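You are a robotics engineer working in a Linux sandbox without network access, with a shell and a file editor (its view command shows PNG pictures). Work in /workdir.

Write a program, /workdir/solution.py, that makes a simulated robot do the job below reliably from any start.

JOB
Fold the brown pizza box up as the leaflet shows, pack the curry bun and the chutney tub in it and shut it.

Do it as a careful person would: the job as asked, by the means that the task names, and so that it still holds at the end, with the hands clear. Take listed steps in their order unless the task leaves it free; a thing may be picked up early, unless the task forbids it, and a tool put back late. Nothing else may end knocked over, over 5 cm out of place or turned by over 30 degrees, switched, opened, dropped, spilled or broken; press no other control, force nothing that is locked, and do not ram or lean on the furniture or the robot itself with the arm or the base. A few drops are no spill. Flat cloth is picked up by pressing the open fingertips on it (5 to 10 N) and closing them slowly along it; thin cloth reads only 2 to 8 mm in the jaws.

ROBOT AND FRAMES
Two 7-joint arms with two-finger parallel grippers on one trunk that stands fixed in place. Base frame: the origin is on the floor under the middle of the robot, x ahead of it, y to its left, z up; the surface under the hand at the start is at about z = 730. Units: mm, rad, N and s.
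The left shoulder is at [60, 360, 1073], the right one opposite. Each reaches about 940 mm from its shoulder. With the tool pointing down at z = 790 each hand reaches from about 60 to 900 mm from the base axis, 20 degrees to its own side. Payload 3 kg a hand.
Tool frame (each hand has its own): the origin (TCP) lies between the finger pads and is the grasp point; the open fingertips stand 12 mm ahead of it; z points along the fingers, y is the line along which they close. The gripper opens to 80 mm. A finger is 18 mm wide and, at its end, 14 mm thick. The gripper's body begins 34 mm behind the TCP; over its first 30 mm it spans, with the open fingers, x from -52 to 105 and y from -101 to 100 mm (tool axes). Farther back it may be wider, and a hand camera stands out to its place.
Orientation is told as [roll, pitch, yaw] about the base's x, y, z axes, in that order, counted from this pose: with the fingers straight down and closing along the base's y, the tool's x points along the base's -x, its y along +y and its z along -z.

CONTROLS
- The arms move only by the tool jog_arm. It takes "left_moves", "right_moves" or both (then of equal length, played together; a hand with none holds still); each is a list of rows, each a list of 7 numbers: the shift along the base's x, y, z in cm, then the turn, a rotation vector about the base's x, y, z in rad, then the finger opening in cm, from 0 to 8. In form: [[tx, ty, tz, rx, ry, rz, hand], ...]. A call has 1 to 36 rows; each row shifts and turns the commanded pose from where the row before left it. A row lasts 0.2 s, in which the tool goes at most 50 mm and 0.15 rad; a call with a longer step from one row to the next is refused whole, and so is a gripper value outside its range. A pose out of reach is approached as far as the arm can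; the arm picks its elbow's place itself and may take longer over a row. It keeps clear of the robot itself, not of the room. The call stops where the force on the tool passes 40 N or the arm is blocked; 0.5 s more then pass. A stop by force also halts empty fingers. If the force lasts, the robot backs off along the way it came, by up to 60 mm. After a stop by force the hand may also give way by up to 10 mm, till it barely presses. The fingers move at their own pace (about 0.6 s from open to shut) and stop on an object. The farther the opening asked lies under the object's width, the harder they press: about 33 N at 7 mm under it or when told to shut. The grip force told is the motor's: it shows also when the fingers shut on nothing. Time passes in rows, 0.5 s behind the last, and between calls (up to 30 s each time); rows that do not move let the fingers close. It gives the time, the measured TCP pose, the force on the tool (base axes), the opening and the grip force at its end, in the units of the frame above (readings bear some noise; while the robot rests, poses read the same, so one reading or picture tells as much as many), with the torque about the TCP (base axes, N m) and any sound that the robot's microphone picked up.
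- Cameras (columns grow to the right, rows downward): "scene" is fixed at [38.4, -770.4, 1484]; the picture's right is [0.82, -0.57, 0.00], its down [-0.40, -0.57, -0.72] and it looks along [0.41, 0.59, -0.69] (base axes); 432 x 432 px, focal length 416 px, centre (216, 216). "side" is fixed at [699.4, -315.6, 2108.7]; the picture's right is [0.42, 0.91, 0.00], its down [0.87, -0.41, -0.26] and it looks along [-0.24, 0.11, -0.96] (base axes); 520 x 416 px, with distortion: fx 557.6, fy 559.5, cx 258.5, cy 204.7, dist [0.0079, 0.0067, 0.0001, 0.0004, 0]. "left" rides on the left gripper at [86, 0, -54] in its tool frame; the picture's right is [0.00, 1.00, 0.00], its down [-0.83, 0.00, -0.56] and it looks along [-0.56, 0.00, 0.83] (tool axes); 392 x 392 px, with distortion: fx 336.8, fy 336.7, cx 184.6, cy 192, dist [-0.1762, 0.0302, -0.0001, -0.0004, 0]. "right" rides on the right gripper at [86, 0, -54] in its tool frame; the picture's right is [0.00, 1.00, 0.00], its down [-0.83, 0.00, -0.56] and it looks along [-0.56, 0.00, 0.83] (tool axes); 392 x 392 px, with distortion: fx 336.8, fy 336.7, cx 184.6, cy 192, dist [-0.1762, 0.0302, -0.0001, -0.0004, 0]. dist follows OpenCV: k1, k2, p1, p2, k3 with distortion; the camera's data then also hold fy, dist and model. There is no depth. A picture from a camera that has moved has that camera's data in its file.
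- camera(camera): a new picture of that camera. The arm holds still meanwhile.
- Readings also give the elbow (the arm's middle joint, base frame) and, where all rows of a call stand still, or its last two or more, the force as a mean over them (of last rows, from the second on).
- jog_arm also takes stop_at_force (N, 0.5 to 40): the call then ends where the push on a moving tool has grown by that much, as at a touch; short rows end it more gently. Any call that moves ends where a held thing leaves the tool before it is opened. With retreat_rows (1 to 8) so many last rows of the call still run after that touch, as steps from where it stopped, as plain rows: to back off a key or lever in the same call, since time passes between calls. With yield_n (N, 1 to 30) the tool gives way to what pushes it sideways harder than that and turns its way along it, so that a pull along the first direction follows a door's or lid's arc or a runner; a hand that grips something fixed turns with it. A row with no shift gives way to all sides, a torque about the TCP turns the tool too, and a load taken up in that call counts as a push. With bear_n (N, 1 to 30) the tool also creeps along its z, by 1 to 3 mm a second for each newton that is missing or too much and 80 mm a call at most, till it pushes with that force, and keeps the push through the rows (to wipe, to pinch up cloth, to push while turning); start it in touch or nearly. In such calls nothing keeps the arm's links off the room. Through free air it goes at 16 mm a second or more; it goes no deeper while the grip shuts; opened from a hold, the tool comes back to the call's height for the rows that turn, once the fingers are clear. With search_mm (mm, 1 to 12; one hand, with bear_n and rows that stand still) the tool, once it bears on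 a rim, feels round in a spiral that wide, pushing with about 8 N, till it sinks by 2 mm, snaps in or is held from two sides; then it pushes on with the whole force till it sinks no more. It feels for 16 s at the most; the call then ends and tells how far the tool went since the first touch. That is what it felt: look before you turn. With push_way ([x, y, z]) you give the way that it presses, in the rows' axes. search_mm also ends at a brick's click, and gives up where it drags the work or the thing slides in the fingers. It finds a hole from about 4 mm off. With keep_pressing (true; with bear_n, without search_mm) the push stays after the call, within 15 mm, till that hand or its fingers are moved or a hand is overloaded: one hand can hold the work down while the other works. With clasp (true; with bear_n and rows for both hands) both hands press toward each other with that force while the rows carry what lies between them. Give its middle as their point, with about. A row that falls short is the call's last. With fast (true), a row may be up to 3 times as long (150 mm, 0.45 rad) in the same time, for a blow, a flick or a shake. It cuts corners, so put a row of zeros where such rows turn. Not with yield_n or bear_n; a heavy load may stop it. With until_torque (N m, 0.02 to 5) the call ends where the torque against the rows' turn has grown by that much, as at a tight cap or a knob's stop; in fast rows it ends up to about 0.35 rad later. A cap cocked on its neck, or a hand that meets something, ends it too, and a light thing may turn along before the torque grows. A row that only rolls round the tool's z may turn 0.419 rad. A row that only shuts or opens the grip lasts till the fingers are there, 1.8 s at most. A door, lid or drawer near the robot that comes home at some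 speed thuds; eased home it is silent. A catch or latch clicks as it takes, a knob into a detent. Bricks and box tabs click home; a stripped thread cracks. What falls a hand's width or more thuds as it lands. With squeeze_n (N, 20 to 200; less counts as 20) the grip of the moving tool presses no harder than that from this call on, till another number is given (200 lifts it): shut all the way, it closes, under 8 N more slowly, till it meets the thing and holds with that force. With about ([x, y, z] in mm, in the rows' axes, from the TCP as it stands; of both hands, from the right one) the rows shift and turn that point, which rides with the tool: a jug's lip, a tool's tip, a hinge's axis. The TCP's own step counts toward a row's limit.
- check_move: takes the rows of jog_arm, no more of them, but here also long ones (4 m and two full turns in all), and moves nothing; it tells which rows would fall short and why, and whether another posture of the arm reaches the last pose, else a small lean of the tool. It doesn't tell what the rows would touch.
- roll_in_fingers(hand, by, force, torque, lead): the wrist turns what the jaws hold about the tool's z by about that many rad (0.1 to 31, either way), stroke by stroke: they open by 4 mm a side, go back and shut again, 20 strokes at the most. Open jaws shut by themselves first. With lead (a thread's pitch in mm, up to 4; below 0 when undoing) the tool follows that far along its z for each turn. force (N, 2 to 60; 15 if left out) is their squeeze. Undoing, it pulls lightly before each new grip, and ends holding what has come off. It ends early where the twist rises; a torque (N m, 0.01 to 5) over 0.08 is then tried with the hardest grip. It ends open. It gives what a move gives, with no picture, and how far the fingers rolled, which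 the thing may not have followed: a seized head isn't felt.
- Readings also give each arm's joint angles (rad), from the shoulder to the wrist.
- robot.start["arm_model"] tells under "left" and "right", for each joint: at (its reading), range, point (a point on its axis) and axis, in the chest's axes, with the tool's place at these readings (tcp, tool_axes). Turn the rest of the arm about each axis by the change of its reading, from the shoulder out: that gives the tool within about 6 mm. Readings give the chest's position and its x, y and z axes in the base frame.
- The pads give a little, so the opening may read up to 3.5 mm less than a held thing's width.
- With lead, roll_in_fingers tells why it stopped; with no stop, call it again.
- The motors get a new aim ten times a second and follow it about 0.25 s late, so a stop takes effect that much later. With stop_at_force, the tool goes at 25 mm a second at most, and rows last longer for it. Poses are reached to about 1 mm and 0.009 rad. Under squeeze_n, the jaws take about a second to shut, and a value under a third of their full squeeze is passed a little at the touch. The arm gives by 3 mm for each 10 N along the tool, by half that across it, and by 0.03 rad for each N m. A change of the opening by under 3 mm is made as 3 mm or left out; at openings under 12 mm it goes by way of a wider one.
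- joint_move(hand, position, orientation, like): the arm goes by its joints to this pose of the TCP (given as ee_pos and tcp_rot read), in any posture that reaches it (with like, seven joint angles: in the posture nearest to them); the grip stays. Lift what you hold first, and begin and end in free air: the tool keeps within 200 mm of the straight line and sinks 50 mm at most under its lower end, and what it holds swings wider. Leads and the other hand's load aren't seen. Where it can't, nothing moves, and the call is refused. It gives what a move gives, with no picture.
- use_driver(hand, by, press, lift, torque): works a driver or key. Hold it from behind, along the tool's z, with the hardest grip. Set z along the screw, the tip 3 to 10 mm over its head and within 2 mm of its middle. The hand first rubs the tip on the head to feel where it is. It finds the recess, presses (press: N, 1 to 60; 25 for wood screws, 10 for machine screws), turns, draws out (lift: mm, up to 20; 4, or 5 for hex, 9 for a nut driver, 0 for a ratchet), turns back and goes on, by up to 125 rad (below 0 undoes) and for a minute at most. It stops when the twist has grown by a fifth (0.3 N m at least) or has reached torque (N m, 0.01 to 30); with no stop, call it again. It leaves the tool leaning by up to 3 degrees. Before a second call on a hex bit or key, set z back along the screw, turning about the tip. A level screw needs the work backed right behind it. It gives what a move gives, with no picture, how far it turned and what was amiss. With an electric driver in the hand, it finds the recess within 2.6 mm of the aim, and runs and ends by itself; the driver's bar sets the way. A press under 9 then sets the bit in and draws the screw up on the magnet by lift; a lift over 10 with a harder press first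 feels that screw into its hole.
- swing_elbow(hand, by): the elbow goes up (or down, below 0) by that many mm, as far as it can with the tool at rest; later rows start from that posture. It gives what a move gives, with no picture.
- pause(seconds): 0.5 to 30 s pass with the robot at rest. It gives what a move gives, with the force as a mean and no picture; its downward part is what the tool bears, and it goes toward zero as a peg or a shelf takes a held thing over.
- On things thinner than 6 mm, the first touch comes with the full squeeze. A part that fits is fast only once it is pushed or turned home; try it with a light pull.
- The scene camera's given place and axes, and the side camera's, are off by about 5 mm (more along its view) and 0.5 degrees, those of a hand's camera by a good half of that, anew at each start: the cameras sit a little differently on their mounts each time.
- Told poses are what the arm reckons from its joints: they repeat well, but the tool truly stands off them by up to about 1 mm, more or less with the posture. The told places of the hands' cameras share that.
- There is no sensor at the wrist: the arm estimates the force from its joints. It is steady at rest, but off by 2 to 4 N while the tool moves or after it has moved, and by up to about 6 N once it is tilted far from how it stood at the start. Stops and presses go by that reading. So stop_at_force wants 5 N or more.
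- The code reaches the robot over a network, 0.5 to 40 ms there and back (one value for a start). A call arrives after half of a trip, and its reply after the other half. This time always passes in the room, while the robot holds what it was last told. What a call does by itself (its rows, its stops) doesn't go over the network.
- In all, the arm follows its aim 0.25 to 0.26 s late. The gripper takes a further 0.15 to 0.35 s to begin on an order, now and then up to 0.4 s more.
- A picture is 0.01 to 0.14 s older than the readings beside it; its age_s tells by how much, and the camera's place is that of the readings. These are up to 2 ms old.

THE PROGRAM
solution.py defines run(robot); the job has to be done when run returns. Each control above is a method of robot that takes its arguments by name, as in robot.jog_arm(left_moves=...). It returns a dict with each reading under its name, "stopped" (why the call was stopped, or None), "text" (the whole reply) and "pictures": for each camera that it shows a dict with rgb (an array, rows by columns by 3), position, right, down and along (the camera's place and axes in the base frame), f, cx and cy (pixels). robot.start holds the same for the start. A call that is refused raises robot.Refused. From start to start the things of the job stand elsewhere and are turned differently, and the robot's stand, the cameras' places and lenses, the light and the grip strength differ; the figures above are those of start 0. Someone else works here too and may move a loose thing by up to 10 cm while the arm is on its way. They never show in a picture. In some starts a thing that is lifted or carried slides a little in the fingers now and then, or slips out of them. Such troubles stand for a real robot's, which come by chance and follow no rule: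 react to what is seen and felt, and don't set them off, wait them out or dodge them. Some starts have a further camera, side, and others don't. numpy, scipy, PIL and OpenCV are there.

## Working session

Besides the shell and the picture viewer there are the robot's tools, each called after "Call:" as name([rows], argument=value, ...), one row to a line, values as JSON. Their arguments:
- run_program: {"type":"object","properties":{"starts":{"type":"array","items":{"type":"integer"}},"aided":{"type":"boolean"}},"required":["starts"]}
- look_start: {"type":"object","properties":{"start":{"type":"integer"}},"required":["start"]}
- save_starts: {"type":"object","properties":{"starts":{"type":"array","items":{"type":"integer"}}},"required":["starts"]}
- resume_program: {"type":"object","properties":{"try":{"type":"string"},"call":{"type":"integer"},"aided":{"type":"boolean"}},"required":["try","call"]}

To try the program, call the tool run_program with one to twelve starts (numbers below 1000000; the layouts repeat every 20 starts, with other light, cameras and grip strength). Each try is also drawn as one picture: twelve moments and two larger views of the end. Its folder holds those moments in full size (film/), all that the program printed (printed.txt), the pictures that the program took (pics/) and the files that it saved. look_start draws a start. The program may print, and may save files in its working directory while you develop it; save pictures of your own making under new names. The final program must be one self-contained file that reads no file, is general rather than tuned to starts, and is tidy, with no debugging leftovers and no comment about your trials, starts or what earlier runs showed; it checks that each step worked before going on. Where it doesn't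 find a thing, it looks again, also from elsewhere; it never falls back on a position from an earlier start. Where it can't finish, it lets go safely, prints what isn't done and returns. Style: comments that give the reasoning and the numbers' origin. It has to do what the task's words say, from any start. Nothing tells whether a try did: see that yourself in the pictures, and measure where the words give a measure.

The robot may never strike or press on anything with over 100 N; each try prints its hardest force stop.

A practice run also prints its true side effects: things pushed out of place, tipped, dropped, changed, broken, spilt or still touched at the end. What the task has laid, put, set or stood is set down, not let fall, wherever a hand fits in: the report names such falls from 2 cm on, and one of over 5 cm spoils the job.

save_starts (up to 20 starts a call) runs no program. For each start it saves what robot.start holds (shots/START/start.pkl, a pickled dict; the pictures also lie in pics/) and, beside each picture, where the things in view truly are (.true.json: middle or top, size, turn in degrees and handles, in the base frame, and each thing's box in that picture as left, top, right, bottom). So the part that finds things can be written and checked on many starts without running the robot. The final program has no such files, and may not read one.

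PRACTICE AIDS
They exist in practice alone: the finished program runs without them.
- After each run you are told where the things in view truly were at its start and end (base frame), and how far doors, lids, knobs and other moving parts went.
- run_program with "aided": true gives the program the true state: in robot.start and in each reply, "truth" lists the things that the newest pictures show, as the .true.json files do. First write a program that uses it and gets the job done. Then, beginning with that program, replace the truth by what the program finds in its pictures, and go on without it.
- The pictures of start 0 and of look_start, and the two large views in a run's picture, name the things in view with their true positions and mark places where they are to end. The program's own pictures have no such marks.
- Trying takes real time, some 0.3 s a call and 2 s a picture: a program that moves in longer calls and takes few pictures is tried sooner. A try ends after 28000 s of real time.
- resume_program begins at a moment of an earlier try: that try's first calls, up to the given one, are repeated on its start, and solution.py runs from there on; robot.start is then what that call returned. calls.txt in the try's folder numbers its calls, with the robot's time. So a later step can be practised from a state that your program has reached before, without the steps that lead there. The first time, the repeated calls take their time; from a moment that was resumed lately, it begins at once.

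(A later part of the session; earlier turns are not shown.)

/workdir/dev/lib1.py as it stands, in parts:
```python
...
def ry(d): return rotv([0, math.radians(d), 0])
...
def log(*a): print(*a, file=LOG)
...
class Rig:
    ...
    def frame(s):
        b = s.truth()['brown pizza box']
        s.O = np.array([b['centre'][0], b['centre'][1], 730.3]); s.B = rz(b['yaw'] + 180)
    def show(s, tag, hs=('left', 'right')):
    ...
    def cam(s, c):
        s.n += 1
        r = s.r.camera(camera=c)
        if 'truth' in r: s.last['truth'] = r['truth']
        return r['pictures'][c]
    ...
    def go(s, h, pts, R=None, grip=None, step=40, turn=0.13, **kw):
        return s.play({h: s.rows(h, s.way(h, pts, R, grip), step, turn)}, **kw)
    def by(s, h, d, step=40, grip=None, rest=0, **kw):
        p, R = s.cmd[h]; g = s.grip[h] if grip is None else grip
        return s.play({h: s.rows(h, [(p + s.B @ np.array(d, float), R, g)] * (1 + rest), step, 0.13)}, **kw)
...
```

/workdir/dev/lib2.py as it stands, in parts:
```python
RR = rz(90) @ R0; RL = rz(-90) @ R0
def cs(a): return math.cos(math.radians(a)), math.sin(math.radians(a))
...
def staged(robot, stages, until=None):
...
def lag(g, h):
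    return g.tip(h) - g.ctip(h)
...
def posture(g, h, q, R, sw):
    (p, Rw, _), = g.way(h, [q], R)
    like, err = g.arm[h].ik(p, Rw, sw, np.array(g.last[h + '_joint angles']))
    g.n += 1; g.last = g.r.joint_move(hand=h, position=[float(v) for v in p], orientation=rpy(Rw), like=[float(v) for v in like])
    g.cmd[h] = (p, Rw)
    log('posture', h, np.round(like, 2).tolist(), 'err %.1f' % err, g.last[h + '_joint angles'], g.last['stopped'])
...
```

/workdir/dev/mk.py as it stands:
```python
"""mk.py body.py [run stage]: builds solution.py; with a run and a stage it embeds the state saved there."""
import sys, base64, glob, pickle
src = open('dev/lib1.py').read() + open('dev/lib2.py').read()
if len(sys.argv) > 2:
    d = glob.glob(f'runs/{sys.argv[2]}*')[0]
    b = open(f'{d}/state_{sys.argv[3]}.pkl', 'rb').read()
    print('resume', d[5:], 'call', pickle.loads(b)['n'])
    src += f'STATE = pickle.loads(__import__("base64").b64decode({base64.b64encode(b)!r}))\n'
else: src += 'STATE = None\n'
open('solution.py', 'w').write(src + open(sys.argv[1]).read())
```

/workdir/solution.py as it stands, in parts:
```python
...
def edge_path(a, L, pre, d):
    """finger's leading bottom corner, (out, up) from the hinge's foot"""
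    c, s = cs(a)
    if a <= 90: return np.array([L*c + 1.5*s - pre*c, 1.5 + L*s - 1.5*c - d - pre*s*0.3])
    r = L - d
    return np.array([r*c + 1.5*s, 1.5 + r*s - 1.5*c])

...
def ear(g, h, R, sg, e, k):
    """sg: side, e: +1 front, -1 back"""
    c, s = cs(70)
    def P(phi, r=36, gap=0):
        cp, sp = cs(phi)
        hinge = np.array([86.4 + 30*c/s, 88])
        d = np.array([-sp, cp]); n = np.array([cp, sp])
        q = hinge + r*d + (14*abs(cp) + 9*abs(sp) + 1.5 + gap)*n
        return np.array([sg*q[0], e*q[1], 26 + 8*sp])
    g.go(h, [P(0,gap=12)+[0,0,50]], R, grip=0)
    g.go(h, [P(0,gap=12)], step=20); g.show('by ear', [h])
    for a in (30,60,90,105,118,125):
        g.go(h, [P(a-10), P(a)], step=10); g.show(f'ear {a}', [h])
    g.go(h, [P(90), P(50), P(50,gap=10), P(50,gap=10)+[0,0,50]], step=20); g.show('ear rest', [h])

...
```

```bash
cd /workdir && ./lg
```

```text
/workdir/runs/013_start4
posture right [1.47, -0.96, -1.49, 2.69, -1.2, 1.06, -0.57] err 0.0 [1.459, -0.899, -1.478, 2.695, -1.171, 1.012, -0.59] None
posture left [-0.3, 0.68, 1.15, 2.13, -0.83, 0.89, -0.27] err 0.0 [-0.283, 0.646, 1.122, 2.135, -0.796, 0.867, -0.291] None
[None, None, None, None, 'iw', 'wt', 'bw', 'fw', 'lid', 'Lbe', 'Rbe', 'Lfe', 'Rfe', 'Lw', 'Rw', 'Ls']
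-- saved begin 4
[6] press: L[ -0.3 150.2 150.4] F[-0.7  0.4 -0.2] R[  0.1 -54.9   2.8] F[-3.7 -6.1 24.2] box[0.  0.  0.7] 177/0 
[9] down: L[97.2 58.   2.5] F[-0.1  0.4  1.9] R[  0.2 -54.8   2.8] F[-3.  -5.7 23.9] box[0.  0.  0.7] 177/0 
[10] preload: L[87.7 59.2  2.6] F[ 6.9 -0.2 -0.2] R[  0.3 -54.3   2.5] F[-3.6 -4.7 24. ] box[-1.  -0.1  0.7] 177/0 
[11] lift: L[74.4 57.9 32.7] F[ 0.4  0.  -1. ] R[  0.2 -54.1   2.5] F[-3.7 -4.6 24.2] box[-1.1  0.9  0.7] 178/0 
[12] again: L[85.  58.5  5.3] F[-1.2 -0.5 -0.7] R[  0.2 -54.    2.5] F[-3.4 -3.9 23.8] box[-1.1  0.9  0.7] 178/0 
[13] over: L[30.8 58.1 33.9] F[-1.2 -0.7 -0.6] R[  0.3 -54.    2.5] F[-3.4 -4.2 23.7] box[-1.1  0.9  0.7] 178/0 
[14] cycles: L[30.4 59.3 33.2] F[-1.1 -0.5 -0.5] R[  0.4 -53.9   2.5] F[-2.9 -4.1 23.4] box[-1.1  0.9  0.7] 178/0 
[15] rest: L[77.  58.6 82.7] F[-1.1 -1.  -0.7] R[  0.4 -53.9   2.5] F[-2.7 -3.7 23.3] box[-1.1  0.9  0.7] 178/0 
[18] down: L[-96.5  58.7   2.2] F[-1.2 -0.2 -0.6] R[  0.5 -53.8   2.5] F[-2.5 -3.2 23.6] box[-1.1  0.9  0.7] 178/0 
[19] preload: L[-88.4  59.2   1.4] F[-9.6  3.2  1.1] R[  1.8 -54.1   2.8] F[ 0.9 -3.5 22.9] box[1.  0.1 0.7] 177/0 
[20] lift: L[-74.4  59.4  32. ] F[-1.9  0.6 -1.7] R[  2.5 -54.1   2.7] F[ 2.7 -2.4 22.8] box[2.  0.1 0.7] 177/0 Rs=4
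[21] again: L[-87.   58.7   4.8] F[-4.8  0.  -1.5] R[  2.6 -54.1   2.7] F[ 2.6 -2.4 22.6] box[2.  0.1 0.7] 177/0 Rs=4
[22] over: L[-31.8  57.6  35.5] F[-4.9  0.3  3.7] R[  3.8 -54.4   2.9] F[ 7.4 -2.4 21.3] box[ 5.  -0.7  0.7] 176/0 Rs=107
[23] cycles: L[-31.3  57.1  34.8] F[-4.9  1.5  3.7] R[  3.3 -54.1   2.6] F[ 5.5 -2.5 22.1] box[4.  0.2 0.7] 176/0 Rs=110
[24] rest: L[-76.4  58.   82.8] F[-1.2 -0.2 -0.6] R[  3.2 -54.1   2.6] F[ 5.1 -2.4 22.2] box[4.  0.2 0.7] 176/0 Rs=57
-- saved sides 24
[28] left holds: L[ 0.4 54.6  2.8] F[-2.3  4.3 13.2] R[   0.  -130.2   80.1] F[-1.2  0.  -0.9] box[ 4.  -0.8  0.7] 176/0 Rs=57
[30] by ear: R[ 124.5 -123.9   26.4] F[-0.5  0.6  0.3] box[ 4.  -0.8  0.7] 176/0 Rs=57
[31] ear 30: R[  94.9 -128.3   30.5] F[-1.2 -0.1 -1.2] box[ 4.  -0.8  0.7] 176/0 Rs=57
[32] ear 60: R[  74.5 -120.4   33.6] F[-0.3 -0.8  0.2] box[ 4.  -0.8  0.7] 176/0 Rs=57
[33] ear 90: R[ 61.  -98.4  34.9] F[-0.4 -1.1 -0.3] box[ 4.  -0.8  0.7] 176/0 Rs=57
[34] ear 105: R[ 58.8 -91.9  34.4] F[-0.6 -0.6 -0.6] box[ 4.  -0.8  0.7] 176/0 Rs=57
[35] ear 118: R[ 58.  -85.6  33.7] F[ 0.4 -0.5  0. ] box[ 4.  -0.8  0.7] 176/0 Rs=57
[36] ear 125: R[ 57.7 -81.4  33. ] F[-0.5 -0.9 -0.4] box[ 4.  -0.8  0.7] 176/0 Rs=57
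[37] ear rest: R[  86.5 -131.8   82.5] F[-0.   0.1 -0.5] box[ 4.  -0.8  0.7] 176/0 Rs=57
[39] by ear: R[-124.9 -124.3   26.5] F[-0.7 -0.1  1.9] box[ 4.  -0.8  0.7] 176/0 Rs=57
[40] ear 30: R[ -95.  -128.4   31.1] F[-2.2 -1.2 -1. ] box[ 4.  -0.8  0.7] 176/0 Rs=72 Rbe=28
[41] ear 60: R[ -73.9 -120.2   34. ] F[-1.8 -0.2  1.1] box[ 4.  -0.8  0.7] 176/0 Rs=72 Rbe=60
[42] ear 90: R[-61.4 -98.3  34.3] F[-1.1 -0.8  0. ] box[ 4.  -0.8  0.7] 176/0 Rs=67 Rbe=91
[43] ear 105: R[-59.7 -91.9  34.4] F[-1.1 -2.   0.2] box[ 4.  -0.8  0.7] 176/0 Rs=65 Rbe=104
[44] ear 118: R[-58.4 -85.1  33.7] F[-0.5 -2.2  0.2] box[ 4.  -0.8  0.7] 176/0 Rs=64 Rbe=118
[45] ear 125: R[-58.  -81.7  33.4] F[ 0.4 -1.2 -0.4] box[ 4.  -0.8  0.7] 176/0 Rs=59 Rbe=122
!! short right row 6 (row 6: joint 4 at its end (1 is at the shoulder); short by 3.0 mm and 0.0 rad)
[46] ear rest: R[ -87.8 -131.3   62.5] F[-1.3 -0.4 -0.7] box[ 4.  -0.8  0.7] 176/0 Rs=54 Rbe=62
-- saved back_ears 46
[50] right holds: L[ -0.  130.   79.4] F[-0.8 -0.5  0.1] R[  0.4 -50.    3. ] F[-3.4  1.7 14.6] box[ 4.  -0.8  0.7] 176/0 Rs=54 Rbe=62
[52] by ear: L[125.1 123.8  25.8] F[-1.3  0.2  0.2] box[ 4.  -0.8  0.7] 176/0 Rs=54 Rbe=62
[53] ear 30: L[ 95.6 128.8  29.9] F[-1.8 -0.3 -2.3] box[ 4.  -0.8  0.7] 176/0 Rs=54 Rbe=62
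[54] ear 60: L[ 74.4 121.   33.1] F[-0.6  1.5 -0.6] box[ 4.  -0.8  0.7] 176/0 Rs=54 Rbe=62
[55] ear 90: L[62.2 98.2 34. ] F[ 0.3 -0.8 -0.6] box[ 4.  -0.8  0.7] 176/0 Rs=54 Rbe=62
[56] ear 105: L[58.7 92.3 33.4] F[-0.1  0.2 -0.6] box[ 4.  -0.8  0.7] 176/0 Rs=54 Rbe=62
[57] ear 118: L[58.4 85.9 32.6] F[-0.1 -0.  -1. ] box[ 4.  -0.8  0.7] 176/0 Rs=54 Rbe=62
[58] ear 125: L[58.3 81.7 32.4] F[-1.  -0.1 -0.8] box[ 4.  -0.8  0.7] 176/0 Rs=54 Rbe=62
[59] ear rest: L[ 87.7 132.2  82. ] F[-0.3  0.3 -1.1] box[ 4.  -0.8  0.7] 176/0 Rs=54 Rbe=62
!! short left row 3 (row 3: the arm would meet the other arm; short by 18.0 mm and 0.0 rad)
!! short left row 1 (row 1: the arm would meet the other arm; short by 19.0 mm and 0.0 rad)
[61] by ear: L[ -0.6 129.2  79.2] F[ 0.6 -0.3 -1. ] box[ 4.  -0.8  0.7] 176/0 Rs=54 Rbe=62
!! short left row 1 (row 1: the arm would meet the other arm; short by 9.0 mm and 0.0 rad)
[62] ear 30: L[ -0.6 129.2  79.2] F[ 0.6 -0.2 -0.9] box[ 4.  -0.8  0.7] 176/0 Rs=54 Rbe=62
!! short left row 1 (row 1: the arm would meet the other arm; short by 9.0 mm and 0.0 rad)
[63] ear 60: L[ -0.6 129.2  79.2] F[ 0.7 -0.2 -0.9] box[ 4.  -0.8  0.7] 176/0 Rs=54 Rbe=62
!! short left row 1 (row 1: the arm would meet the other arm; short by 9.0 mm and 0.0 rad)
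[64] ear 90: L[ -0.6 129.2  79.2] F[ 0.7 -0.3 -1. ] box[ 4.  -0.8  0.7] 176/0 Rs=54 Rbe=62
!! short left row 1 (row 1: the arm would meet the other arm; short by 9.0 mm and 0.0 rad)
[65] ear 105: L[ -0.6 129.2  79.2] F[ 0.7 -0.3 -1. ] box[ 4.  -0.8  0.7] 176/0 Rs=54 Rbe=62
!! short left row 1 (row 1: the arm would meet the other arm; short by 9.0 mm and 0.0 rad)
[66] ear 118: L[ -0.6 129.2  79.2] F[ 0.5 -0.2 -1.1] box[ 4.  -0.8  0.7] 176/0 Rs=54 Rbe=62
!! short left row 1 (row 1: the arm would meet the other arm; short by 9.0 mm and 0.0 rad)
[67] ear 125: L[ -0.6 129.2  79.2] F[ 0.7 -0.3 -0.9] box[ 4.  -0.8  0.7] 176/0 Rs=54 Rbe=62
!! short left row 1 (row 1: the arm would meet the other arm; short by 16.0 mm and 0.0 rad)
[68] ear rest: L[ -0.6 129.2  79.2] F[ 0.7 -0.2 -0.9] box[ 4.  -0.8  0.7] 176/0 Rs=54 Rbe=62
-- saved front_ears 69
```

```bash
cd /workdir && cat > dev/e1.py <<'EOF'
exec(open('/workdir/dev/b1.py').read().split('def run')[0]) if False else None
def press(g, h, q, R, depth, grip=80):
    g.go(h, [(q[0], q[1], 12)], R, grip=grip, step=30)
    g.go(h, [(q[0], q[1], 4), (q[0], q[1], 3 - depth)], step=2.5)
def begin(g): pass
def edge_path(a, L, pre, d):
    c, s = cs(a)
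    r = L - pre
    return np.array([r*c + 1.5*s, max(-1.0, 1.5 + r*s - 1.5*c - d)])
def sides(g):
    press(g, 'right', (0,-45), RR, 10); g.show('press')
    for sg, k in ((1,'Ls'),(-1,'Rs')):
        R = ry(2.5*sg) @ RL
        def P(q): return np.array([sg*(86.4 + q[0] - 39.5), 52, q[1] + 2.3])
        g.go('left', [P((55,80))], R, grip=80)
        g.go('left', [P((52,10))], step=30); g.go('left', [P((50,-1))], step=3); g.show('down')
        g.go('left', [P(edge_path(0,43.4,10,1))]*2, step=3); g.show('preload'); log(lag(g,'left'))
        if sg == 1:
            for a in range(5,65,5):
                g.go('left', [P(edge_path(a,43.4,10,1))], step=6); g.show(f'lift {a}'); log(lag(g,'left'))
        else:
            g.go('left', [P(edge_path(a,43.4,10,1)) for a in range(5,65,5)], step=6); g.show(f'lift {a}'); log(lag(g,'left'))
        g.go('left', [P((55,40)), P((55,80))], step=20); g.show('rest')
def run(robot):
    staged(robot, [begin, sides])
EOF
python3 dev/mk.py dev/e1.py 013 begin
```

```text
resume 013_start4 call 4
```

Call:
resume_program(try="013_start4", call=4, aided=true)

```text
start 4: the program ran to its end; ended at 46 s after 26 calls; force stops 0; side effects: bun box is still touched; picture: runs/014_start4/film.png
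truly, at the start (base frame, mm): brown pizza box middle [441.0, -192.0, 731.0], turned 177.0 degrees; curry bun middle [603.0, 105.0, 757.0], turned 141.0 degrees; brown pizza box inside top [441.0, -194.0, 733.0], turned 177.0 degrees; chutney tub middle [672.0, 191.0, 756.0], turned 141.0 degrees; serving board middle [628.0, 136.0, 736.0], turned 141.0 degrees; pizza box leaflet middle [787.0, -308.0, 863.0], turned -98.0 degrees; brown pizza box left back ear middle [543.0, -310.0, 731.0], turned to 0.0 degrees (shut 90.0, open 0.0); brown pizza box left lid wing middle [528.0, -421.0, 731.0], turned to 0.0 degrees (shut 90.0, open 0.0); brown pizza box back wall middle [435.0, -305.0, 731.0], turned to -0.0 degrees (shut 90.0, open 0.0); brown pizza box lid middle [430.0, -413.0, 731.0], turned to 0.0 degrees (shut 90.0, open 0.0); brown pizza box left side middle [549.0, -198.0, 731.0], turned to 0.0 degrees (shut 90.0, open 0.0); brown pizza box inner wall middle [449.0, -30.0, 731.0], turned to 0.0 degrees (shut 90.0, open 0.0); brown pizza box left front ear middle [554.0, -82.0, 731.0], turned to -0.0 degrees (shut 90.0, open 0.0); brown pizza box wall top middle [448.0, -54.0, 731.0], turned to -0.0 degrees (shut 90.0, open 0.0); teal t-shirt middle [571.0, 490.0, 752.0], its own corners (two of the hem, then the upper outer ends) [[521.0, 467.0, 733.0], [576.0, 496.0, 732.0], [604.0, 428.0, 731.0], [528.0, 605.0, 731.0]], the middle of its top edge [617.0, 525.0, 732.0], 22% lying open; brown pizza box lid flap middle [424.0, -517.0, 731.0], turned to 0.0 degrees (shut 90.0, open 0.0)
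truly, at the end (base frame, mm): brown pizza box middle [440.0, -191.0, 731.0], turned 178.0 degrees; curry bun middle [603.0, 105.0, 757.0], turned 141.0 degrees; brown pizza box inside top [439.0, -192.0, 733.0], turned 178.0 degrees; chutney tub middle [672.0, 191.0, 756.0], turned 141.0 degrees; brown pizza box back wall middle [435.0, -304.0, 732.0], turned to 0.3 degrees (shut 90.0, open 0.0); brown pizza box left side middle [548.0, -194.0, 732.0], turned to 0.4 degrees (shut 90.0, open 0.0); brown pizza box right side middle [331.0, -187.0, 732.0], turned to 0.2 degrees (shut 90.0, open 0.0); brown pizza box left back ear middle [543.0, -307.0, 732.0], turned to 0.1 degrees (shut 90.0, open 0.0); brown pizza box right back ear middle [328.0, -299.0, 732.0], turned to 0.1 degrees (shut 90.0, open 0.0); brown pizza box front wall middle [444.0, -77.0, 732.0], turned to -0.0 degrees (shut 90.0, open 0.0); brown pizza box wall top middle [445.0, -52.0, 732.0], turned to -0.0 degrees (shut 90.0, open 0.0); brown pizza box left front ear middle [552.0, -79.0, 732.0], turned to -0.0 degrees (shut 90.0, open 0.0); brown pizza box inner wall middle [445.0, -28.0, 732.0], turned to -0.0 degrees (shut 90.0, open 0.0); brown pizza box lid middle [432.0, -412.0, 732.0], turned to -0.3 degrees (shut 90.0, open 0.0); brown pizza box right front ear middle [336.0, -71.0, 732.0], turned to -0.0 degrees (shut 90.0, open 0.0); brown pizza box left lid wing middle [530.0, -418.0, 732.0], turned to -0.0 degrees (shut 90.0, open 0.0)
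truly, parts that move: brown pizza box left back ear turns from 90 (shut) to 0 (open) degrees: 0 at the start, 0 to 0.1 on the way, 0.1 at the end; brown pizza box left lid wing turns from 90 (shut) to 0 (open) degrees: 0 at the start, 0 to 0 on the way, -0 at the end; brown pizza box back wall turns from 90 (shut) to 0 (open) degrees: -0 at the start, -0 to 0.3 on the way, 0.3 at the end; brown pizza box lid turns from 90 (shut) to 0 (open) degrees: 0 at the start, -0.3 to 0 on the way, -0.3 at the end; brown pizza box left side turns from 90 (shut) to 0 (open) degrees: 0 at the start, 0 to 14.7 on the way, 0.4 at the end; brown pizza box inner wall turns from 90 (shut) to 0 (open) degrees: 0 at the start, 0 to 0 on the way, -0 at the end; brown pizza box left front ear turns from 90 (shut) to 0 (open) degrees: -0 at the start, -0 to -0 on the way, -0 at the end; brown pizza box wall top turns from 90 (shut) to 0 (open) degrees: -0 at the start, -0 to -0 on the way, -0 at the end
```

```bash
cd /workdir && ./lg
```

```text
/workdir/runs/014_start4
[6] press: L[ -0.3 149.8 150.3] F[-0.8  0.6 -0.5] R[  0.3 -45.2   2.8] F[-3.5 -7.4 30. ] box[0.  0.  0.7] 177/0 
[9] down: L[96.9 52.6  2.4] F[-0.4 -0.   0.4] R[  0.3 -45.1   2.8] F[-4.1 -7.7 30.3] box[0.  0.  0.7] 177/0 
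[10] preload: L[86.7 54.3  3.7] F[11.2  1.9 -0.5] R[ -0.3 -44.1   2.7] F[-6.  -5.1 29.6] box[-1.1  0.9  0.7] 178/0 Ls=2
[6.4 2.3 2.4]
[11] lift 5: L[86.3 54.5  5.5] F[ 9.8  1.5 -2.2] R[ -0.4 -44.1   2.7] F[-6.2 -4.9 29.6] box[-1.1  0.9  0.7] 178/0 Ls=5
[6.  2.5 1.3]
[12] lift 10: L[86.1 54.6  7.8] F[10.3  2.6 -2.5] R[ -0.4 -44.    2.7] F[-6.2 -5.1 29.6] box[-2.   0.9  0.7] 178/0 Ls=8
[6.  2.6 0.7]
[13] lift 15: L[85.5 55.1 10.3] F[10.2  2.5 -3.1] R[ -0.5 -43.9   2.7] F[-6.7 -4.8 29.6] box[-2.   0.9  0.7] 178/0 Ls=11
[6.  3.1 0.3]
[14] lift 20: L[84.7 55.1 12.9] F[10.6  2.  -4.1] R[ -0.5 -43.8   2.7] F[-6.9 -4.6 29.6] box[-2.   0.9  0.7] 178/0 Ls=15
[5.9 3.1 0.1]
[15] lift 25: L[77.7 52.4 16.4] F[-0.8  0.8  0.5] R[ -0.6 -43.8   2.7] F[-5.5 -4.6 28.4] box[-2.   0.9  0.7] 178/0 
[-0.1  0.4  0.9]
[16] lift 30: L[76.5 51.3 18.5] F[-1.5 -0.5 -0.2] R[ -0.6 -43.8   2.7] F[-6.1 -4.1 29.3] box[-2.   0.9  0.7] 178/0 
[-0.  -0.7  0.3]
[17] lift 35: L[75.1 51.9 21.4] F[-1.1  1.1 -0.6] R[ -0.6 -43.8   2.7] F[-5.9 -4.2 28.8] box[-2.   0.9  0.7] 178/0 
[-0.  -0.1  0.7]
[18] lift 40: L[73.  51.6 23.2] F[-0.9  0.7 -0.5] R[ -0.5 -43.7   2.7] F[-5.9 -4.2 29. ] box[-2.   0.9  0.7] 178/0 
[-0.4 -0.4  0.1]
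[19] lift 45: L[71.7 52.  25.9] F[-0.4  0.1 -0.5] R[ -0.5 -43.7   2.7] F[-5.8 -4.1 29.1] box[-2.   0.9  0.7] 178/0 
[0.1 0.  0.6]
[20] lift 50: L[69.  51.7 27.7] F[-0.8  0.6 -1.1] R[ -0.5 -43.7   2.7] F[-6.  -4.  29.2] box[-2.   0.9  0.7] 178/0 
[-0.5 -0.3  0.3]
[21] lift 55: L[66.7 52.1 29.8] F[-0.9 -0.2 -1. ] R[ -0.5 -43.7   2.7] F[-5.9 -3.9 29.2] box[-2.   0.9  0.7] 178/0 
[-0.6  0.1  0.5]
[22] lift 60: L[64.9 51.5 31.3] F[-0.7  0.7 -1.1] R[ -0.5 -43.7   2.7] F[-5.7 -4.  29. ] box[-2.   0.9  0.7] 178/0 
[ 0.  -0.5  0.3]
[23] rest: L[101.7  51.9  83. ] F[-0.6  0.1  0. ] R[ -0.5 -43.7   2.7] F[-5.1 -3.2 27.8] box[-2.   0.9  0.7] 178/0 
!! short left row 3 (row 3: the arm would meet the other arm; short by 31.0 mm and 0.017 rad)
!! short left row 1 (row 1: the arm would meet the other arm; short by 30.0 mm and 0.0 rad)
[27] down: L[29.8 51.9 81.8] F[-1.8 -0.3 -0.2] R[ -0.3 -43.6   2.7] F[-5.1 -3.6 28.9] box[-2.   0.9  0.7] 178/0 
[28] preload: L[47.  51.9 82. ] F[-2.3  0.9 -0.5] R[ -0.3 -43.6   2.7] F[-5.  -3.5 28.9] box[-1.1  0.9  0.7] 178/0 
[127.3  -0.1  80.7]
[29] lift 60: L[ 62.9  51.7 112. ] F[-0.3  0.1 -1.4] R[ -0.2 -43.6   2.7] F[-4.9 -3.6 28.8] box[-1.1  0.9  0.7] 178/0 
[127.8  -0.3  81. ]
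!! short left row 2 (row 2: the arm would meet the other arm; short by 4.0 mm and 0.0 rad)
[30] rest: L[ 28.3  52.3 122.1] F[-1.   0.1 -1. ] R[ -0.4 -43.3   2.8] F[-4.4 -3.  27.8] box[-1.1  0.9  0.7] 178/0 
-- saved sides 30
```

```bash
cd /workdir && cat > dev/e2.py <<'EOF'
def begin(g): pass
def rolled(sg, piv, e, rho, depth, v=0, Rb=None):
    """tip middle and turn when the hand is rolled by rho about the inner fingertip at o=piv, edge e up the outer pad"""
    c, s = cs(rho)
    a = np.array([piv - e*s, 1.5 + e*c]); b = a @ [c, s]
    t = -b + math.sqrt(max(0, b*b - a@a + 43.4**2)); G = t - 14
    m = np.array([piv, 3]) + (G/2 + 14)*np.array([c, s])
    return (np.array([sg*(86.4 + m[0]), v, m[1] - depth]), ry(-rho*sg) @ (RR if Rb is None else Rb)), G
def sides(g):
    h = 'right'
    g.go('left', [(0,220,150)], RL)
    for sg, k in ((1,'Ls'),(-1,'Rs')):
        g.frame()
        R = ry(2*sg) @ RR
        g.go(h, [(sg*(86.4+8), 0, 70)], R, grip=80)
        g.go(h, [(sg*(86.4+8), 0, 10)], step=30); g.go(h, [(sg*(86.4+8), 0, 1.5-5)], step=2.5); g.show('down', [h])
        g.by(h, (-sg*2,0,-2), grip=0, rest=3, squeeze_n=20); g.show('squeeze', [h]); log(g.last[h+'_opening'], g.last[h+'_grip_force'])
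        piv = 43.4 - g.last[h+'_opening'] - 14
        for rho in (3, 7, 11, 16, 22, 30):
            q, G = rolled(sg, piv, 1, rho, 8)
            g.go(h, [q], step=4, turn=0.04); g.show(f'roll {rho}', [h]); log('  G %.1f' % G, g.last[h+'_opening'], g.last[h+'_grip_force'], g.last[h+'_tcp_rot'])
        g.by(h, (0,0,8), grip=80, rest=2); g.show('open', [h])
        g.go(h, [(sg*(86.4+8), 0, 70)], R); g.show('rest', [h])
def run(robot):
    staged(robot, [begin, sides])
EOF
python3 dev/mk.py dev/e2.py 013 begin
```

```text
resume 013_start4 call 4
```

Call:
resume_program(try="013_start4", call=4, aided=true)

```text
start 4: the program ran to its end; ended at 41 s after 25 calls; force stops 2, the hardest at 40 N; side effects: none; picture: runs/015_start4/film.png
truly, at the start (base frame, mm): brown pizza box middle [441.0, -192.0, 731.0], turned 177.0 degrees; curry bun middle [603.0, 105.0, 757.0], turned 141.0 degrees; brown pizza box inside top [441.0, -194.0, 733.0], turned 177.0 degrees; chutney tub middle [672.0, 191.0, 756.0], turned 141.0 degrees; serving board middle [628.0, 136.0, 736.0], turned 141.0 degrees; pizza box leaflet middle [787.0, -308.0, 863.0], turned -98.0 degrees; brown pizza box left back ear middle [543.0, -310.0, 731.0], turned to 0.0 degrees (shut 90.0, open 0.0); brown pizza box left lid wing middle [528.0, -421.0, 731.0], turned to 0.0 degrees (shut 90.0, open 0.0); brown pizza box back wall middle [435.0, -305.0, 731.0], turned to -0.0 degrees (shut 90.0, open 0.0); brown pizza box lid middle [430.0, -413.0, 731.0], turned to 0.0 degrees (shut 90.0, open 0.0); brown pizza box left side middle [549.0, -198.0, 731.0], turned to 0.0 degrees (shut 90.0, open 0.0); brown pizza box inner wall middle [449.0, -30.0, 731.0], turned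 to 0.0 degrees (shut 90.0, open 0.0); brown pizza box left front ear middle [554.0, -82.0, 731.0], turned to -0.0 degrees (shut 90.0, open 0.0); brown pizza box wall top middle [448.0, -54.0, 731.0], turned to -0.0 degrees (shut 90.0, open 0.0); teal t-shirt middle [571.0, 490.0, 752.0], its own corners (two of the hem, then the upper outer ends) [[521.0, 467.0, 733.0], [576.0, 496.0, 732.0], [604.0, 428.0, 731.0], [528.0, 605.0, 731.0]], the middle of its top edge [617.0, 525.0, 732.0], 22% lying open; brown pizza box lid flap middle [424.0, -517.0, 731.0], turned to 0.0 degrees (shut 90.0, open 0.0)
truly, at the end (base frame, mm): brown pizza box middle [440.0, -192.0, 731.0], turned 178.0 degrees; curry bun middle [603.0, 105.0, 757.0], turned 141.0 degrees; brown pizza box inside top [440.0, -194.0, 733.0], turned 178.0 degrees; chutney tub middle [672.0, 191.0, 756.0], turned 141.0 degrees; brown pizza box right side middle [332.0, -189.0, 733.0], turned to 3.7 degrees (shut 90.0, open 0.0); brown pizza box right back ear middle [329.0, -301.0, 733.0], turned to 0.2 degrees (shut 90.0, open 0.0); brown pizza box right front ear middle [336.0, -73.0, 733.0], turned to 0.2 degrees (shut 90.0, open 0.0); brown pizza box inner wall middle [445.0, -29.0, 732.0], turned to -0.0 degrees (shut 90.0, open 0.0); brown pizza box wall top middle [444.0, -54.0, 732.0], turned to -0.1 degrees (shut 90.0, open 0.0); brown pizza box back wall middle [437.0, -305.0, 732.0], turned to 0.0 degrees (shut 90.0, open 0.0); brown pizza box front wall middle [444.0, -79.0, 732.0], turned to 0.2 degrees (shut 90.0, open 0.0); brown pizza box left front ear middle [552.0, -80.0, 732.0], turned to 0.2 degrees (shut 90.0, open 0.0); brown pizza box right lid wing middle [335.0, -413.0, 732.0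], turned to 0.0 degrees (shut 90.0, open 0.0); brown pizza box left side middle [548.0, -195.0, 732.0], turned to 0.5 degrees (shut 90.0, open 0.0); serving board middle [628.0, 136.0, 736.0], turned 141.0 degrees; brown pizza box lid middle [434.0, -413.0, 732.0], turned to -0.0 degrees (shut 90.0, open 0.0)
truly, parts that move: brown pizza box left back ear turns from 90 (shut) to 0 (open) degrees: 0 at the start, 0 to 0.5 on the way, 0.5 at the end; brown pizza box left lid wing turns from 90 (shut) to 0 (open) degrees: 0 at the start, 0 to 0 on the way, 0 at the end; brown pizza box back wall turns from 90 (shut) to 0 (open) degrees: -0 at the start, -0 to 0.1 on the way, 0 at the end; brown pizza box lid turns from 90 (shut) to 0 (open) degrees: 0 at the start, -0.2 to 0 on the way, -0 at the end; brown pizza box left side turns from 90 (shut) to 0 (open) degrees: 0 at the start, 0 to 11.1 on the way, 0.5 at the end; brown pizza box inner wall turns from 90 (shut) to 0 (open) degrees: 0 at the start, 0 to 0 on the way, -0 at the end; brown pizza box left front ear turns from 90 (shut) to 0 (open) degrees: -0 at the start, -0 to 0.2 on the way, 0.2 at the end; brown pizza box wall top turns from 90 (shut) to 0 (open) degrees: -0 at the start, -0.1 to -0 on the way, -0.1 at the end
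```

```bash
cd /workdir && ./lg
```

```text
/workdir/runs/015_start4
[8] down: R[93.7  0.   1.4] F[-5.3 -4.4 14.4] box[0.  0.  0.7] 177/0 
[9] squeeze: R[95.5  0.2  1.8] F[ 4.1 -3.4 17.9] box[-5.  -0.3  0.7] 177/0 Ls=1
57.1 14.7
[10] roll 3: R[100.5   0.9   3.8] F[-5.3 -4.7 21.5] box[-6.  -0.3  0.7] 178/0 Ls=7
  G 56.8 43.4 12.3 [-0.035, 0.0, 1.517]
[11] roll 7: R[102.2   1.    5.7] F[ 5.  -0.8 12.3] box[-6.  -0.3  0.7] 178/0 Ls=11
  G 56.3 39.4 13.4 [-0.113, -0.002, 1.515]
!! stop stopped in row 1 (right hand): the force on the tool passed its limit at 40 N (the reading
[12] roll 11: R[102.3   1.4   6.1] F[-1.1 -0.8  1.3] box[-15.   -0.8   0.7] 178/0  STOP stopped in row 1 (right hand): the force on the tool passed its limit 
  G 55.6 31.4 0.0 [-0.107, -0.002, 1.518]
[13] roll 16: R[97.9 -0.2  6.6] F[-1.   0.1  1.5] box[-13.   -0.7   0.7] 178/0 
  G 54.4 0.0 16.4 [-0.285, -0.002, 1.515]
[14] roll 22: R[95.6  0.  10.2] F[-0.8  0.8 -0.9] box[-13.   -0.7   0.7] 178/0 
  G 52.6 0.0 16.3 [-0.391, -0.005, 1.515]
[15] roll 30: R[92.2  0.3 14.6] F[ 0.1  0.3 -0.4] box[-13.   -0.7   0.7] 178/0 
  G 49.5 0.0 15.9 [-0.527, -0.002, 1.518]
[16] open: R[93.9  0.5 27.6] F[ 5.8  1.  14.4] box[-22.   -0.2   0.7] 179/0 
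[17] rest: R[94.3  0.3 70.1] F[-1.1 -1.4  0.1] box[-25.   -1.3   0.7] 179/0 
!! short right row 6 (row 6: the arm would meet the robot's body; short by 16.0 mm and 0.0 rad)
[20] down: R[-94.6   0.2   0.6] F[-1.5 -3.5 11.6] box[0.  0.  0.7] 179/0 
[21] squeeze: R[-93.2   0.9   0.7] F[-5.1 -0.1 17.5] box[2.  1.  0.7] 179/0 Rs=1
68.6 15.5
[22] roll 3: R[-94.9   1.2   4. ] F[-5.  -0.5 14.6] box[2.  1.  0.7] 179/0 Rs=9
  G 68.2 64.3 16.1 [0.031, -0.007, 1.557]
[23] roll 7: R[-96.    1.2   6.5] F[-5.8 -0.1 13.7] box[2.  1.  0.7] 179/0 Rs=14
  G 67.5 61.2 15.9 [0.099, -0.007, 1.559]
[24] roll 11: R[-94.4   1.2   8.8] F[-5.5  0.  13.1] box[7.  1.1 0.7] 179/0 Rs=19
  G 66.4 53.3 14.2 [0.173, -0.009, 1.56]
!! stop stopped in row 1 (right hand): the force on the tool passed its limit at 40 N (the reading
[25] roll 16: R[-94.3   1.8   9.2] F[ 1.1 -0.8  0.9] box[15.   0.3  0.7] 179/0 Rs=4 STOP stopped in row 1 (right hand): the force on the tool passed its limit 
  G 64.6 45.6 0.1 [0.171, -0.01, 1.557]
[26] roll 22: R[-88.8   0.2  11.4] F[-0.1  0.4  0.1] box[15.   0.3  0.7] 179/0 Rs=4
  G 61.7 0.0 8.8 [0.384, 0.0, 1.557]
[27] roll 30: R[-83.7  -0.2  15.8] F[-0.2 -0.6 -0.6] box[15.   0.3  0.7] 179/0 Rs=4
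  G 56.7 0.0 8.5 [0.529, -0.004, 1.557]
[28] open: R[-84.7   0.7  27.5] F[-5.5 -0.7 13.5] box[23.   0.4  0.7] 178/0 Rs=4
[29] rest: R[-94.2   0.   70.3] F[ 0.4 -0.1 -0.2] box[24.   0.4  0.7] 178/0 Rs=4
-- saved sides 29
```

```bash
cd /workdir && cat > dev/e1.py <<'EOF'
def press(g, h, q, R, depth, grip=80):
    g.go(h, [(q[0], q[1], 12)], R, grip=grip, step=30)
    g.go(h, [(q[0], q[1], 4), (q[0], q[1], 3 - depth)], step=2.5)
def begin(g): pass
def edge_path(a, L, pre, d):
    c, s = cs(a)
    r = L - pre
    return np.array([r*c + 1.5*s, 1.5 + L*s - 1.5*c - d - pre*s*0.3])
def sides(g):
    press(g, 'right', (0,-55), RR, 10); g.show('press')
    for sg, k in ((1,'Ls'),(-1,'Rs')):
        if sg == 1:
            R = ry(-1) @ RL; off = (13.5, 0.2); gr = 0
        else:
            R = ry(2.5*sg) @ RL; off = (-39.5, 2.3); gr = 80
        def P(q): return np.array([sg*(86.4 + q[0] + off[0]), 58, q[1] + off[1]])
        g.go('left', [P((55,80))], R, grip=gr)
        g.go('left', [P((50,10))], step=30); g.go('left', [P((48,-2.5))], step=3); g.show('down')
        g.go('left', [P(edge_path(0,43.4,10,2.5))]*2, step=3); g.show('preload'); log(lag(g,'left'))
        for a in range(5,45,5):
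            g.go('left', [P(edge_path(a,43.4,10,2.5))], step=6); g.show(f'lift {a}', ['left']); log(lag(g,'left'))
        g.go('left', [P((55,40)), P((55,80))], step=20); g.show('rest')
def run(robot):
    staged(robot, [begin, sides])
EOF
python3 dev/mk.py dev/e1.py 013 begin
```

```text
resume 013_start4 call 4
```

Call:
resume_program(try="013_start4", call=4, aided=true)

```text
start 4: the program ran to its end; ended at 37 s after 28 calls; force stops 0; side effects: bun box is still touched; picture: runs/016_start4/film.png
truly, at the start (base frame, mm): brown pizza box middle [441.0, -192.0, 731.0], turned 177.0 degrees; curry bun middle [603.0, 105.0, 757.0], turned 141.0 degrees; brown pizza box inside top [441.0, -194.0, 733.0], turned 177.0 degrees; chutney tub middle [672.0, 191.0, 756.0], turned 141.0 degrees; serving board middle [628.0, 136.0, 736.0], turned 141.0 degrees; pizza box leaflet middle [787.0, -308.0, 863.0], turned -98.0 degrees; brown pizza box left back ear middle [543.0, -310.0, 731.0], turned to 0.0 degrees (shut 90.0, open 0.0); brown pizza box left lid wing middle [528.0, -421.0, 731.0], turned to 0.0 degrees (shut 90.0, open 0.0); brown pizza box back wall middle [435.0, -305.0, 731.0], turned to -0.0 degrees (shut 90.0, open 0.0); brown pizza box lid middle [430.0, -413.0, 731.0], turned to 0.0 degrees (shut 90.0, open 0.0); brown pizza box left side middle [549.0, -198.0, 731.0], turned to 0.0 degrees (shut 90.0, open 0.0); brown pizza box inner wall middle [449.0, -30.0, 731.0], turned to 0.0 degrees (shut 90.0, open 0.0); brown pizza box left front ear middle [554.0, -82.0, 731.0], turned to -0.0 degrees (shut 90.0, open 0.0); brown pizza box wall top middle [448.0, -54.0, 731.0], turned to -0.0 degrees (shut 90.0,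 open 0.0); teal t-shirt middle [571.0, 490.0, 752.0], its own corners (two of the hem, then the upper outer ends) [[521.0, 467.0, 733.0], [576.0, 496.0, 732.0], [604.0, 428.0, 731.0], [528.0, 605.0, 731.0]], the middle of its top edge [617.0, 525.0, 732.0], 22% lying open; brown pizza box lid flap middle [424.0, -517.0, 731.0], turned to 0.0 degrees (shut 90.0, open 0.0)
truly, at the end (base frame, mm): brown pizza box middle [444.0, -192.0, 731.0], turned 177.0 degrees; curry bun middle [603.0, 105.0, 757.0], turned 141.0 degrees; brown pizza box inside top [444.0, -194.0, 733.0], turned 177.0 degrees; chutney tub middle [672.0, 191.0, 756.0], turned 141.0 degrees; brown pizza box back wall middle [438.0, -305.0, 731.0], turned to 0.3 degrees (shut 90.0, open 0.0); brown pizza box right front ear middle [344.0, -70.0, 736.0], turned to -0.0 degrees (shut 90.0, open 0.0); brown pizza box right side middle [337.0, -185.0, 736.0], turned to 10.9 degrees (shut 90.0, open 0.0); brown pizza box left side middle [552.0, -198.0, 736.0], turned to 11.2 degrees (shut 90.0, open 0.0); brown pizza box left back ear middle [545.0, -311.0, 736.0], turned to 0.2 degrees (shut 90.0, open 0.0); brown pizza box right back ear middle [330.0, -298.0, 735.0], turned to 0.1 degrees (shut 90.0, open 0.0); brown pizza box front wall middle [451.0, -79.0, 732.0], turned to -0.0 degrees (shut 90.0, open 0.0); brown pizza box wall top middle [453.0, -54.0, 732.0], turned to -0.0 degrees (shut 90.0, open 0.0); brown pizza box lid middle [431.0, -413.0, 732.0], turned to -0.3 degrees (shut 90.0, open 0.0); brown pizza box inner wall middle [454.0, -29.0, 732.0], turned to -0.0 degrees (shut 90.0, open 0.0); brown pizza box left lid wing middle [529.0, -422.0, 732.0], turned to -0.0 degrees (shut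 90.0, open 0.0); brown pizza box right lid wing middle [333.0, -410.0, 732.0], turned to -0.0 degrees (shut 90.0, open 0.0)
truly, parts that move: brown pizza box left back ear turns from 90 (shut) to 0 (open) degrees: 0 at the start, 0 to 0.2 on the way, 0.2 at the end; brown pizza box left lid wing turns from 90 (shut) to 0 (open) degrees: 0 at the start, 0 to 0 on the way, -0 at the end; brown pizza box back wall turns from 90 (shut) to 0 (open) degrees: -0 at the start, -0 to 0.3 on the way, 0.3 at the end; brown pizza box lid turns from 90 (shut) to 0 (open) degrees: 0 at the start, -0.3 to 0 on the way, -0.3 at the end; brown pizza box left side turns from 90 (shut) to 0 (open) degrees: 0 at the start, 0 to 34.2 on the way, 11.2 at the end; brown pizza box inner wall turns from 90 (shut) to 0 (open) degrees: 0 at the start, 0 to 0 on the way, -0 at the end; brown pizza box left front ear turns from 90 (shut) to 0 (open) degrees: -0 at the start, -0 to -0 on the way, -0 at the end; brown pizza box wall top turns from 90 (shut) to 0 (open) degrees: -0 at the start, -0 to -0 on the way, -0 at the end
```

```bash
cd /workdir && ./lg
```

```text
/workdir/runs/016_start4
[6] press: L[ -0.2 149.8 150.5] F[-0.7  0.5 -0.5] R[  0.2 -55.3   2.8] F[-4.4 -6.8 30.6] box[0.  0.  0.7] 177/0 
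[9] down: L[148.   57.9   0.2] F[-1.6  1.4  4.6] R[  0.3 -55.2   2.8] F[-3.9 -6.4 30.2] box[0.  0.  0.7] 177/0 
[10] preload: L[139.7  60.6   0.3] F[13.3  1.9  2.3] R[ -0.2 -54.4   2.8] F[-6.2 -5.4 30.4] box[-1.1  0.9  0.7] 178/0 
[6.4 2.6 2.6]
[11] lift 5: L[138.9  61.1   2.3] F[12.1  3.1 -1. ] box[-2.   0.9  0.7] 178/0 Ls=3
[5.5 3.1 1.1]
[12] lift 10: L[138.5  61.4   4.8] F[11.2  3.2 -2. ] box[-2.   0.9  0.7] 178/0 Ls=6
[5.5 3.4 0.1]
[13] lift 15: L[137.2  61.8   8.6] F[11.1  2.2 -2.5] box[-2.   0.9  0.7] 178/0 Ls=11
[4.7 3.8 0.4]
[14] lift 20: L[136.8  61.8  11. ] F[10.8  2.9 -3.4] box[-2.   0.9  0.7] 178/0 Ls=14
[ 5.   3.8 -0.6]
[15] lift 25: L[135.8  61.7  14. ] F[12.   5.  -3.6] box[-2.   0.9  0.7] 178/0 Ls=19
[ 5.   3.7 -0.9]
[16] lift 30: L[134.7  61.9  17.7] F[10.8  5.4 -2.2] box[-2.   0.9  0.7] 178/0 Ls=23
[ 5.1  3.9 -0.4]
[17] lift 35: L[132.9  61.8  21.1] F[10.2  3.8 -1.2] box[-2.   0.9  0.7] 178/0 Ls=29
[ 4.8  3.8 -0. ]
[18] lift 40: L[131.2  61.9  24.5] F[ 9.8  4.3 -0.7] box[-2.   0.9  0.7] 178/0 Ls=34
[4.7 3.9 0.5]
[19] rest: L[154.3  58.9  80.2] F[-0.8  0.7 -0.7] R[ -0.9 -53.6   2.5] F[-7.2 -4.3 30.4] box[-2.   0.9  0.7] 178/0 Ls=11
[22] down: L[-95.   58.    0.9] F[ 0.2 -0.3  2.2] R[ -0.7 -53.5   2.6] F[-6.  -3.6 29.4] box[-2.   0.9  0.7] 178/0 Ls=11
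[23] preload: L[-87.4  58.6   1.1] F[-14.9   4.9   6.1] R[  2.1 -54.6   2.7] F[ 2.1 -3.6 27.3] box[2.  0.1 0.7] 177/0 Ls=11
[-7.1  0.6  1.3]
[24] lift 5: L[-86.9  59.1   1.6] F[-11.1   2.2  -1. ] box[2.  0.1 0.7] 177/0 Ls=11 Rs=1
[-6.6  1.1 -1.7]
[25] lift 10: L[-86.3  59.3   4.4] F[-10.6   3.6  -2.3] box[2.  0.1 0.7] 177/0 Ls=11 Rs=5
[-6.2  1.3 -2.4]
[26] lift 15: L[-85.7  59.5   7.6] F[-11.    4.   -3.6] box[3.  0.2 0.7] 177/0 Ls=11 Rs=10
[-6.1  1.5 -2.7]
[27] lift 20: L[-85.1  59.7  10.8] F[-11.4   4.3  -4.8] box[3.  0.2 0.7] 177/0 Ls=11 Rs=14
[-6.3  1.7 -2.9]
[28] lift 25: L[-83.5  59.4  14.5] F[-12.4   5.4  -3.7] box[3.  0.2 0.7] 177/0 Ls=11 Rs=19
[-5.7  1.4 -2.5]
[29] lift 30: L[-82.5  59.7  17.2] F[-11.9   6.7  -3.4] box[3.  0.2 0.7] 177/0 Ls=11 Rs=23
[-5.9  1.7 -3. ]
[30] lift 35: L[-81.1  59.7  20.5] F[-12.    6.   -2.3] box[3.  0.2 0.7] 177/0 Ls=11 Rs=28
[-6.   1.7 -2.7]
[31] lift 40: L[-78.9  59.6  24.4] F[-11.2   4.9  -1.2] box[3.  0.2 0.7] 177/0 Ls=11 Rs=34
[-5.4  1.6 -1.7]
[32] rest: L[-102.3   58.5   82.4] F[ 0.1  1.3 -1.2] R[  3.3 -54.7   2.5] F[ 5.1 -2.9 26.5] box[3.  0.2 0.7] 177/0 Ls=11 Rs=11
-- saved sides 32
```

```bash
cd /workdir && cat > dev/b1.py <<'EOF'
def press(g, h, q, R, depth, grip=80):
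    g.go(h, [(q[0], q[1], 12)], R, grip=grip, step=30)
    g.go(h, [(q[0], q[1], 4), (q[0], q[1], 3 - depth)], step=2.5)

def begin(g):
    g.frame()
    posture(g, 'right', (0,-120,150), RR, 55)
    posture(g, 'left', (0,150,150), RL, 35)
    g.cam('left'); g.cam('right')

def edge_path(a, L, pre, d):
    """finger's leading bottom corner, (out, up) from the hinge's foot"""
    c, s = cs(a)
    if a <= 90: return np.array([(L - pre)*c + 1.5*s, 1.5 + L*s - 1.5*c - d - pre*s*0.3])
    r = L - d
    return np.array([r*c + 1.5*s, 1.5 + r*s - 1.5*c])

def sides(g):
    press(g, 'right', (0,-55), RR, 10); g.show('press')
    for sg, k in ((1,'Ls'),(-1,'Rs')):
        R = ry(2.5*sg) @ RL
        def P(q): return np.array([sg*(86.4 + q[0] - 39.5), 58, q[1] + 2.3])
        g.go('left', [P((55,80))], R, grip=80)
        g.go('left', [P((50,10))], step=30); g.go('left', [P((48,-3))], step=3)
        g.go('left', [P(edge_path(0,43.4,10,3))]*2, step=3)
        g.go('left', [P(edge_path(a,43.4,10,2.5)) for a in range(5,50,5)], step=4); g.show('lift')
        g.go('left', [P((50,25)), P((50,2)), P((40,2))], step=15); g.frame()
        g.go('left', [P(edge_path(a,43.4,5,10)) for a in range(20,91,10)] + [P(edge_path(a,43.4,0,10)) for a in (100,110,120,128)], step=6); g.show('over')
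        for i in range(2):
            g.frame()
            cyc = [P(edge_path(a,43.4,0,10)) for a in (95,65,50,65,95,120,128)]
            g.go('left', cyc*4, step=30); g.show('cycles')
        g.go('left', [P((5,34)), P((30,34)), P((30,80))], step=20); g.show('rest')

def ear(g, h, R, sg, e, top):
    """sg: side, e: +1 front, -1 back"""
    c, s = cs(70)
    def P(phi, r=36, gap=0):
        cp, sp = cs(phi)
        hinge = np.array([86.4 + 30*c/s, 88])
        d = np.array([-sp, cp]); n = np.array([cp, sp])
        q = hinge + r*d + (14*abs(cp) + 9*abs(sp) + 1.5 + gap)*n
        return np.array([sg*q[0], e*q[1], 26 + 8*sp])
    g.go(h, [P(0,gap=12)+[0,0,50]], R, grip=0)
    g.go(h, [P(0,gap=12)] + [P(a) for a in range(0, top+1, 15)], step=15); g.show(f'ear {top}', [h])
    g.go(h, [P(90), P(50), P(50,gap=10), P(50,gap=10)+[0,0,40]], step=20); g.show('ear rest', [h])

def back_ears(g):
    g.frame()
    g.go('right', [(0,-55,70),(0,-130,80)], RR)
    g.go('left', [(0,70,80)], RL); press(g, 'left', (0,70), RL, 6); g.show('left holds')
    ear(g, 'right', RR, 1, -1, 120); ear(g, 'right', RR, -1, -1, 120)

def front_ears(g):
    g.frame()
    g.go('left', [(0,70,70),(0,160,80)], RL)
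    g.go('right', [(0,-150,150)], RR, grip=80); posture(g, 'right', (0,-150,150), RR, 55)
    press(g, 'right', (0,-55), RR, 7); g.show('right holds')
    ear(g, 'left', RL, 1, 1, 105); ear(g, 'left', RL, -1, 1, 105)
    g.go('left', [(0,200,120)], RL)
    g.cam('left'); g.cam('scene'); g.show('ears done')

def fw_lift(g):
    g.frame()
    def P(q): return np.array([0, 91.7 + q[0] + 9, q[1]])
    L = 90.3
    g.go('left', [P((L+8,10))], RL, grip=0, step=30); g.go('left', [P((L+6,-2.5))], step=3)
    g.go('left', [P(edge_path(0,L,6,2.5))]*2, step=3); g.show('pre')
    for aa in ((2,4,6,9,12,15),(18,21,24,27,30),(33,36,39,42,45)):
        g.go('left', [P(edge_path(a,L,6,2.5)) for a in aa], step=6); g.show(f'lift {aa[-1]}', ['left'])
    g.go('left', [P((L+8,60)), P((L+8,5)), P((L-4,5))], step=15); g.show('rest', ['left'])
    for aa in ((15,20,30),(40,50),(60,70),(80,90)):
        g.go('left', [P(edge_path(a,L,3,15)) for a in aa], step=10); g.show(f'up {aa[-1]}', ['left'])
    g.cam('scene'); g.cam('side')

def run(robot):
    staged(robot, [begin, sides, back_ears, front_ears, fw_lift])
EOF
python3 dev/mk.py dev/b1.py 013 begin
```

```text
resume 013_start4 call 4
```

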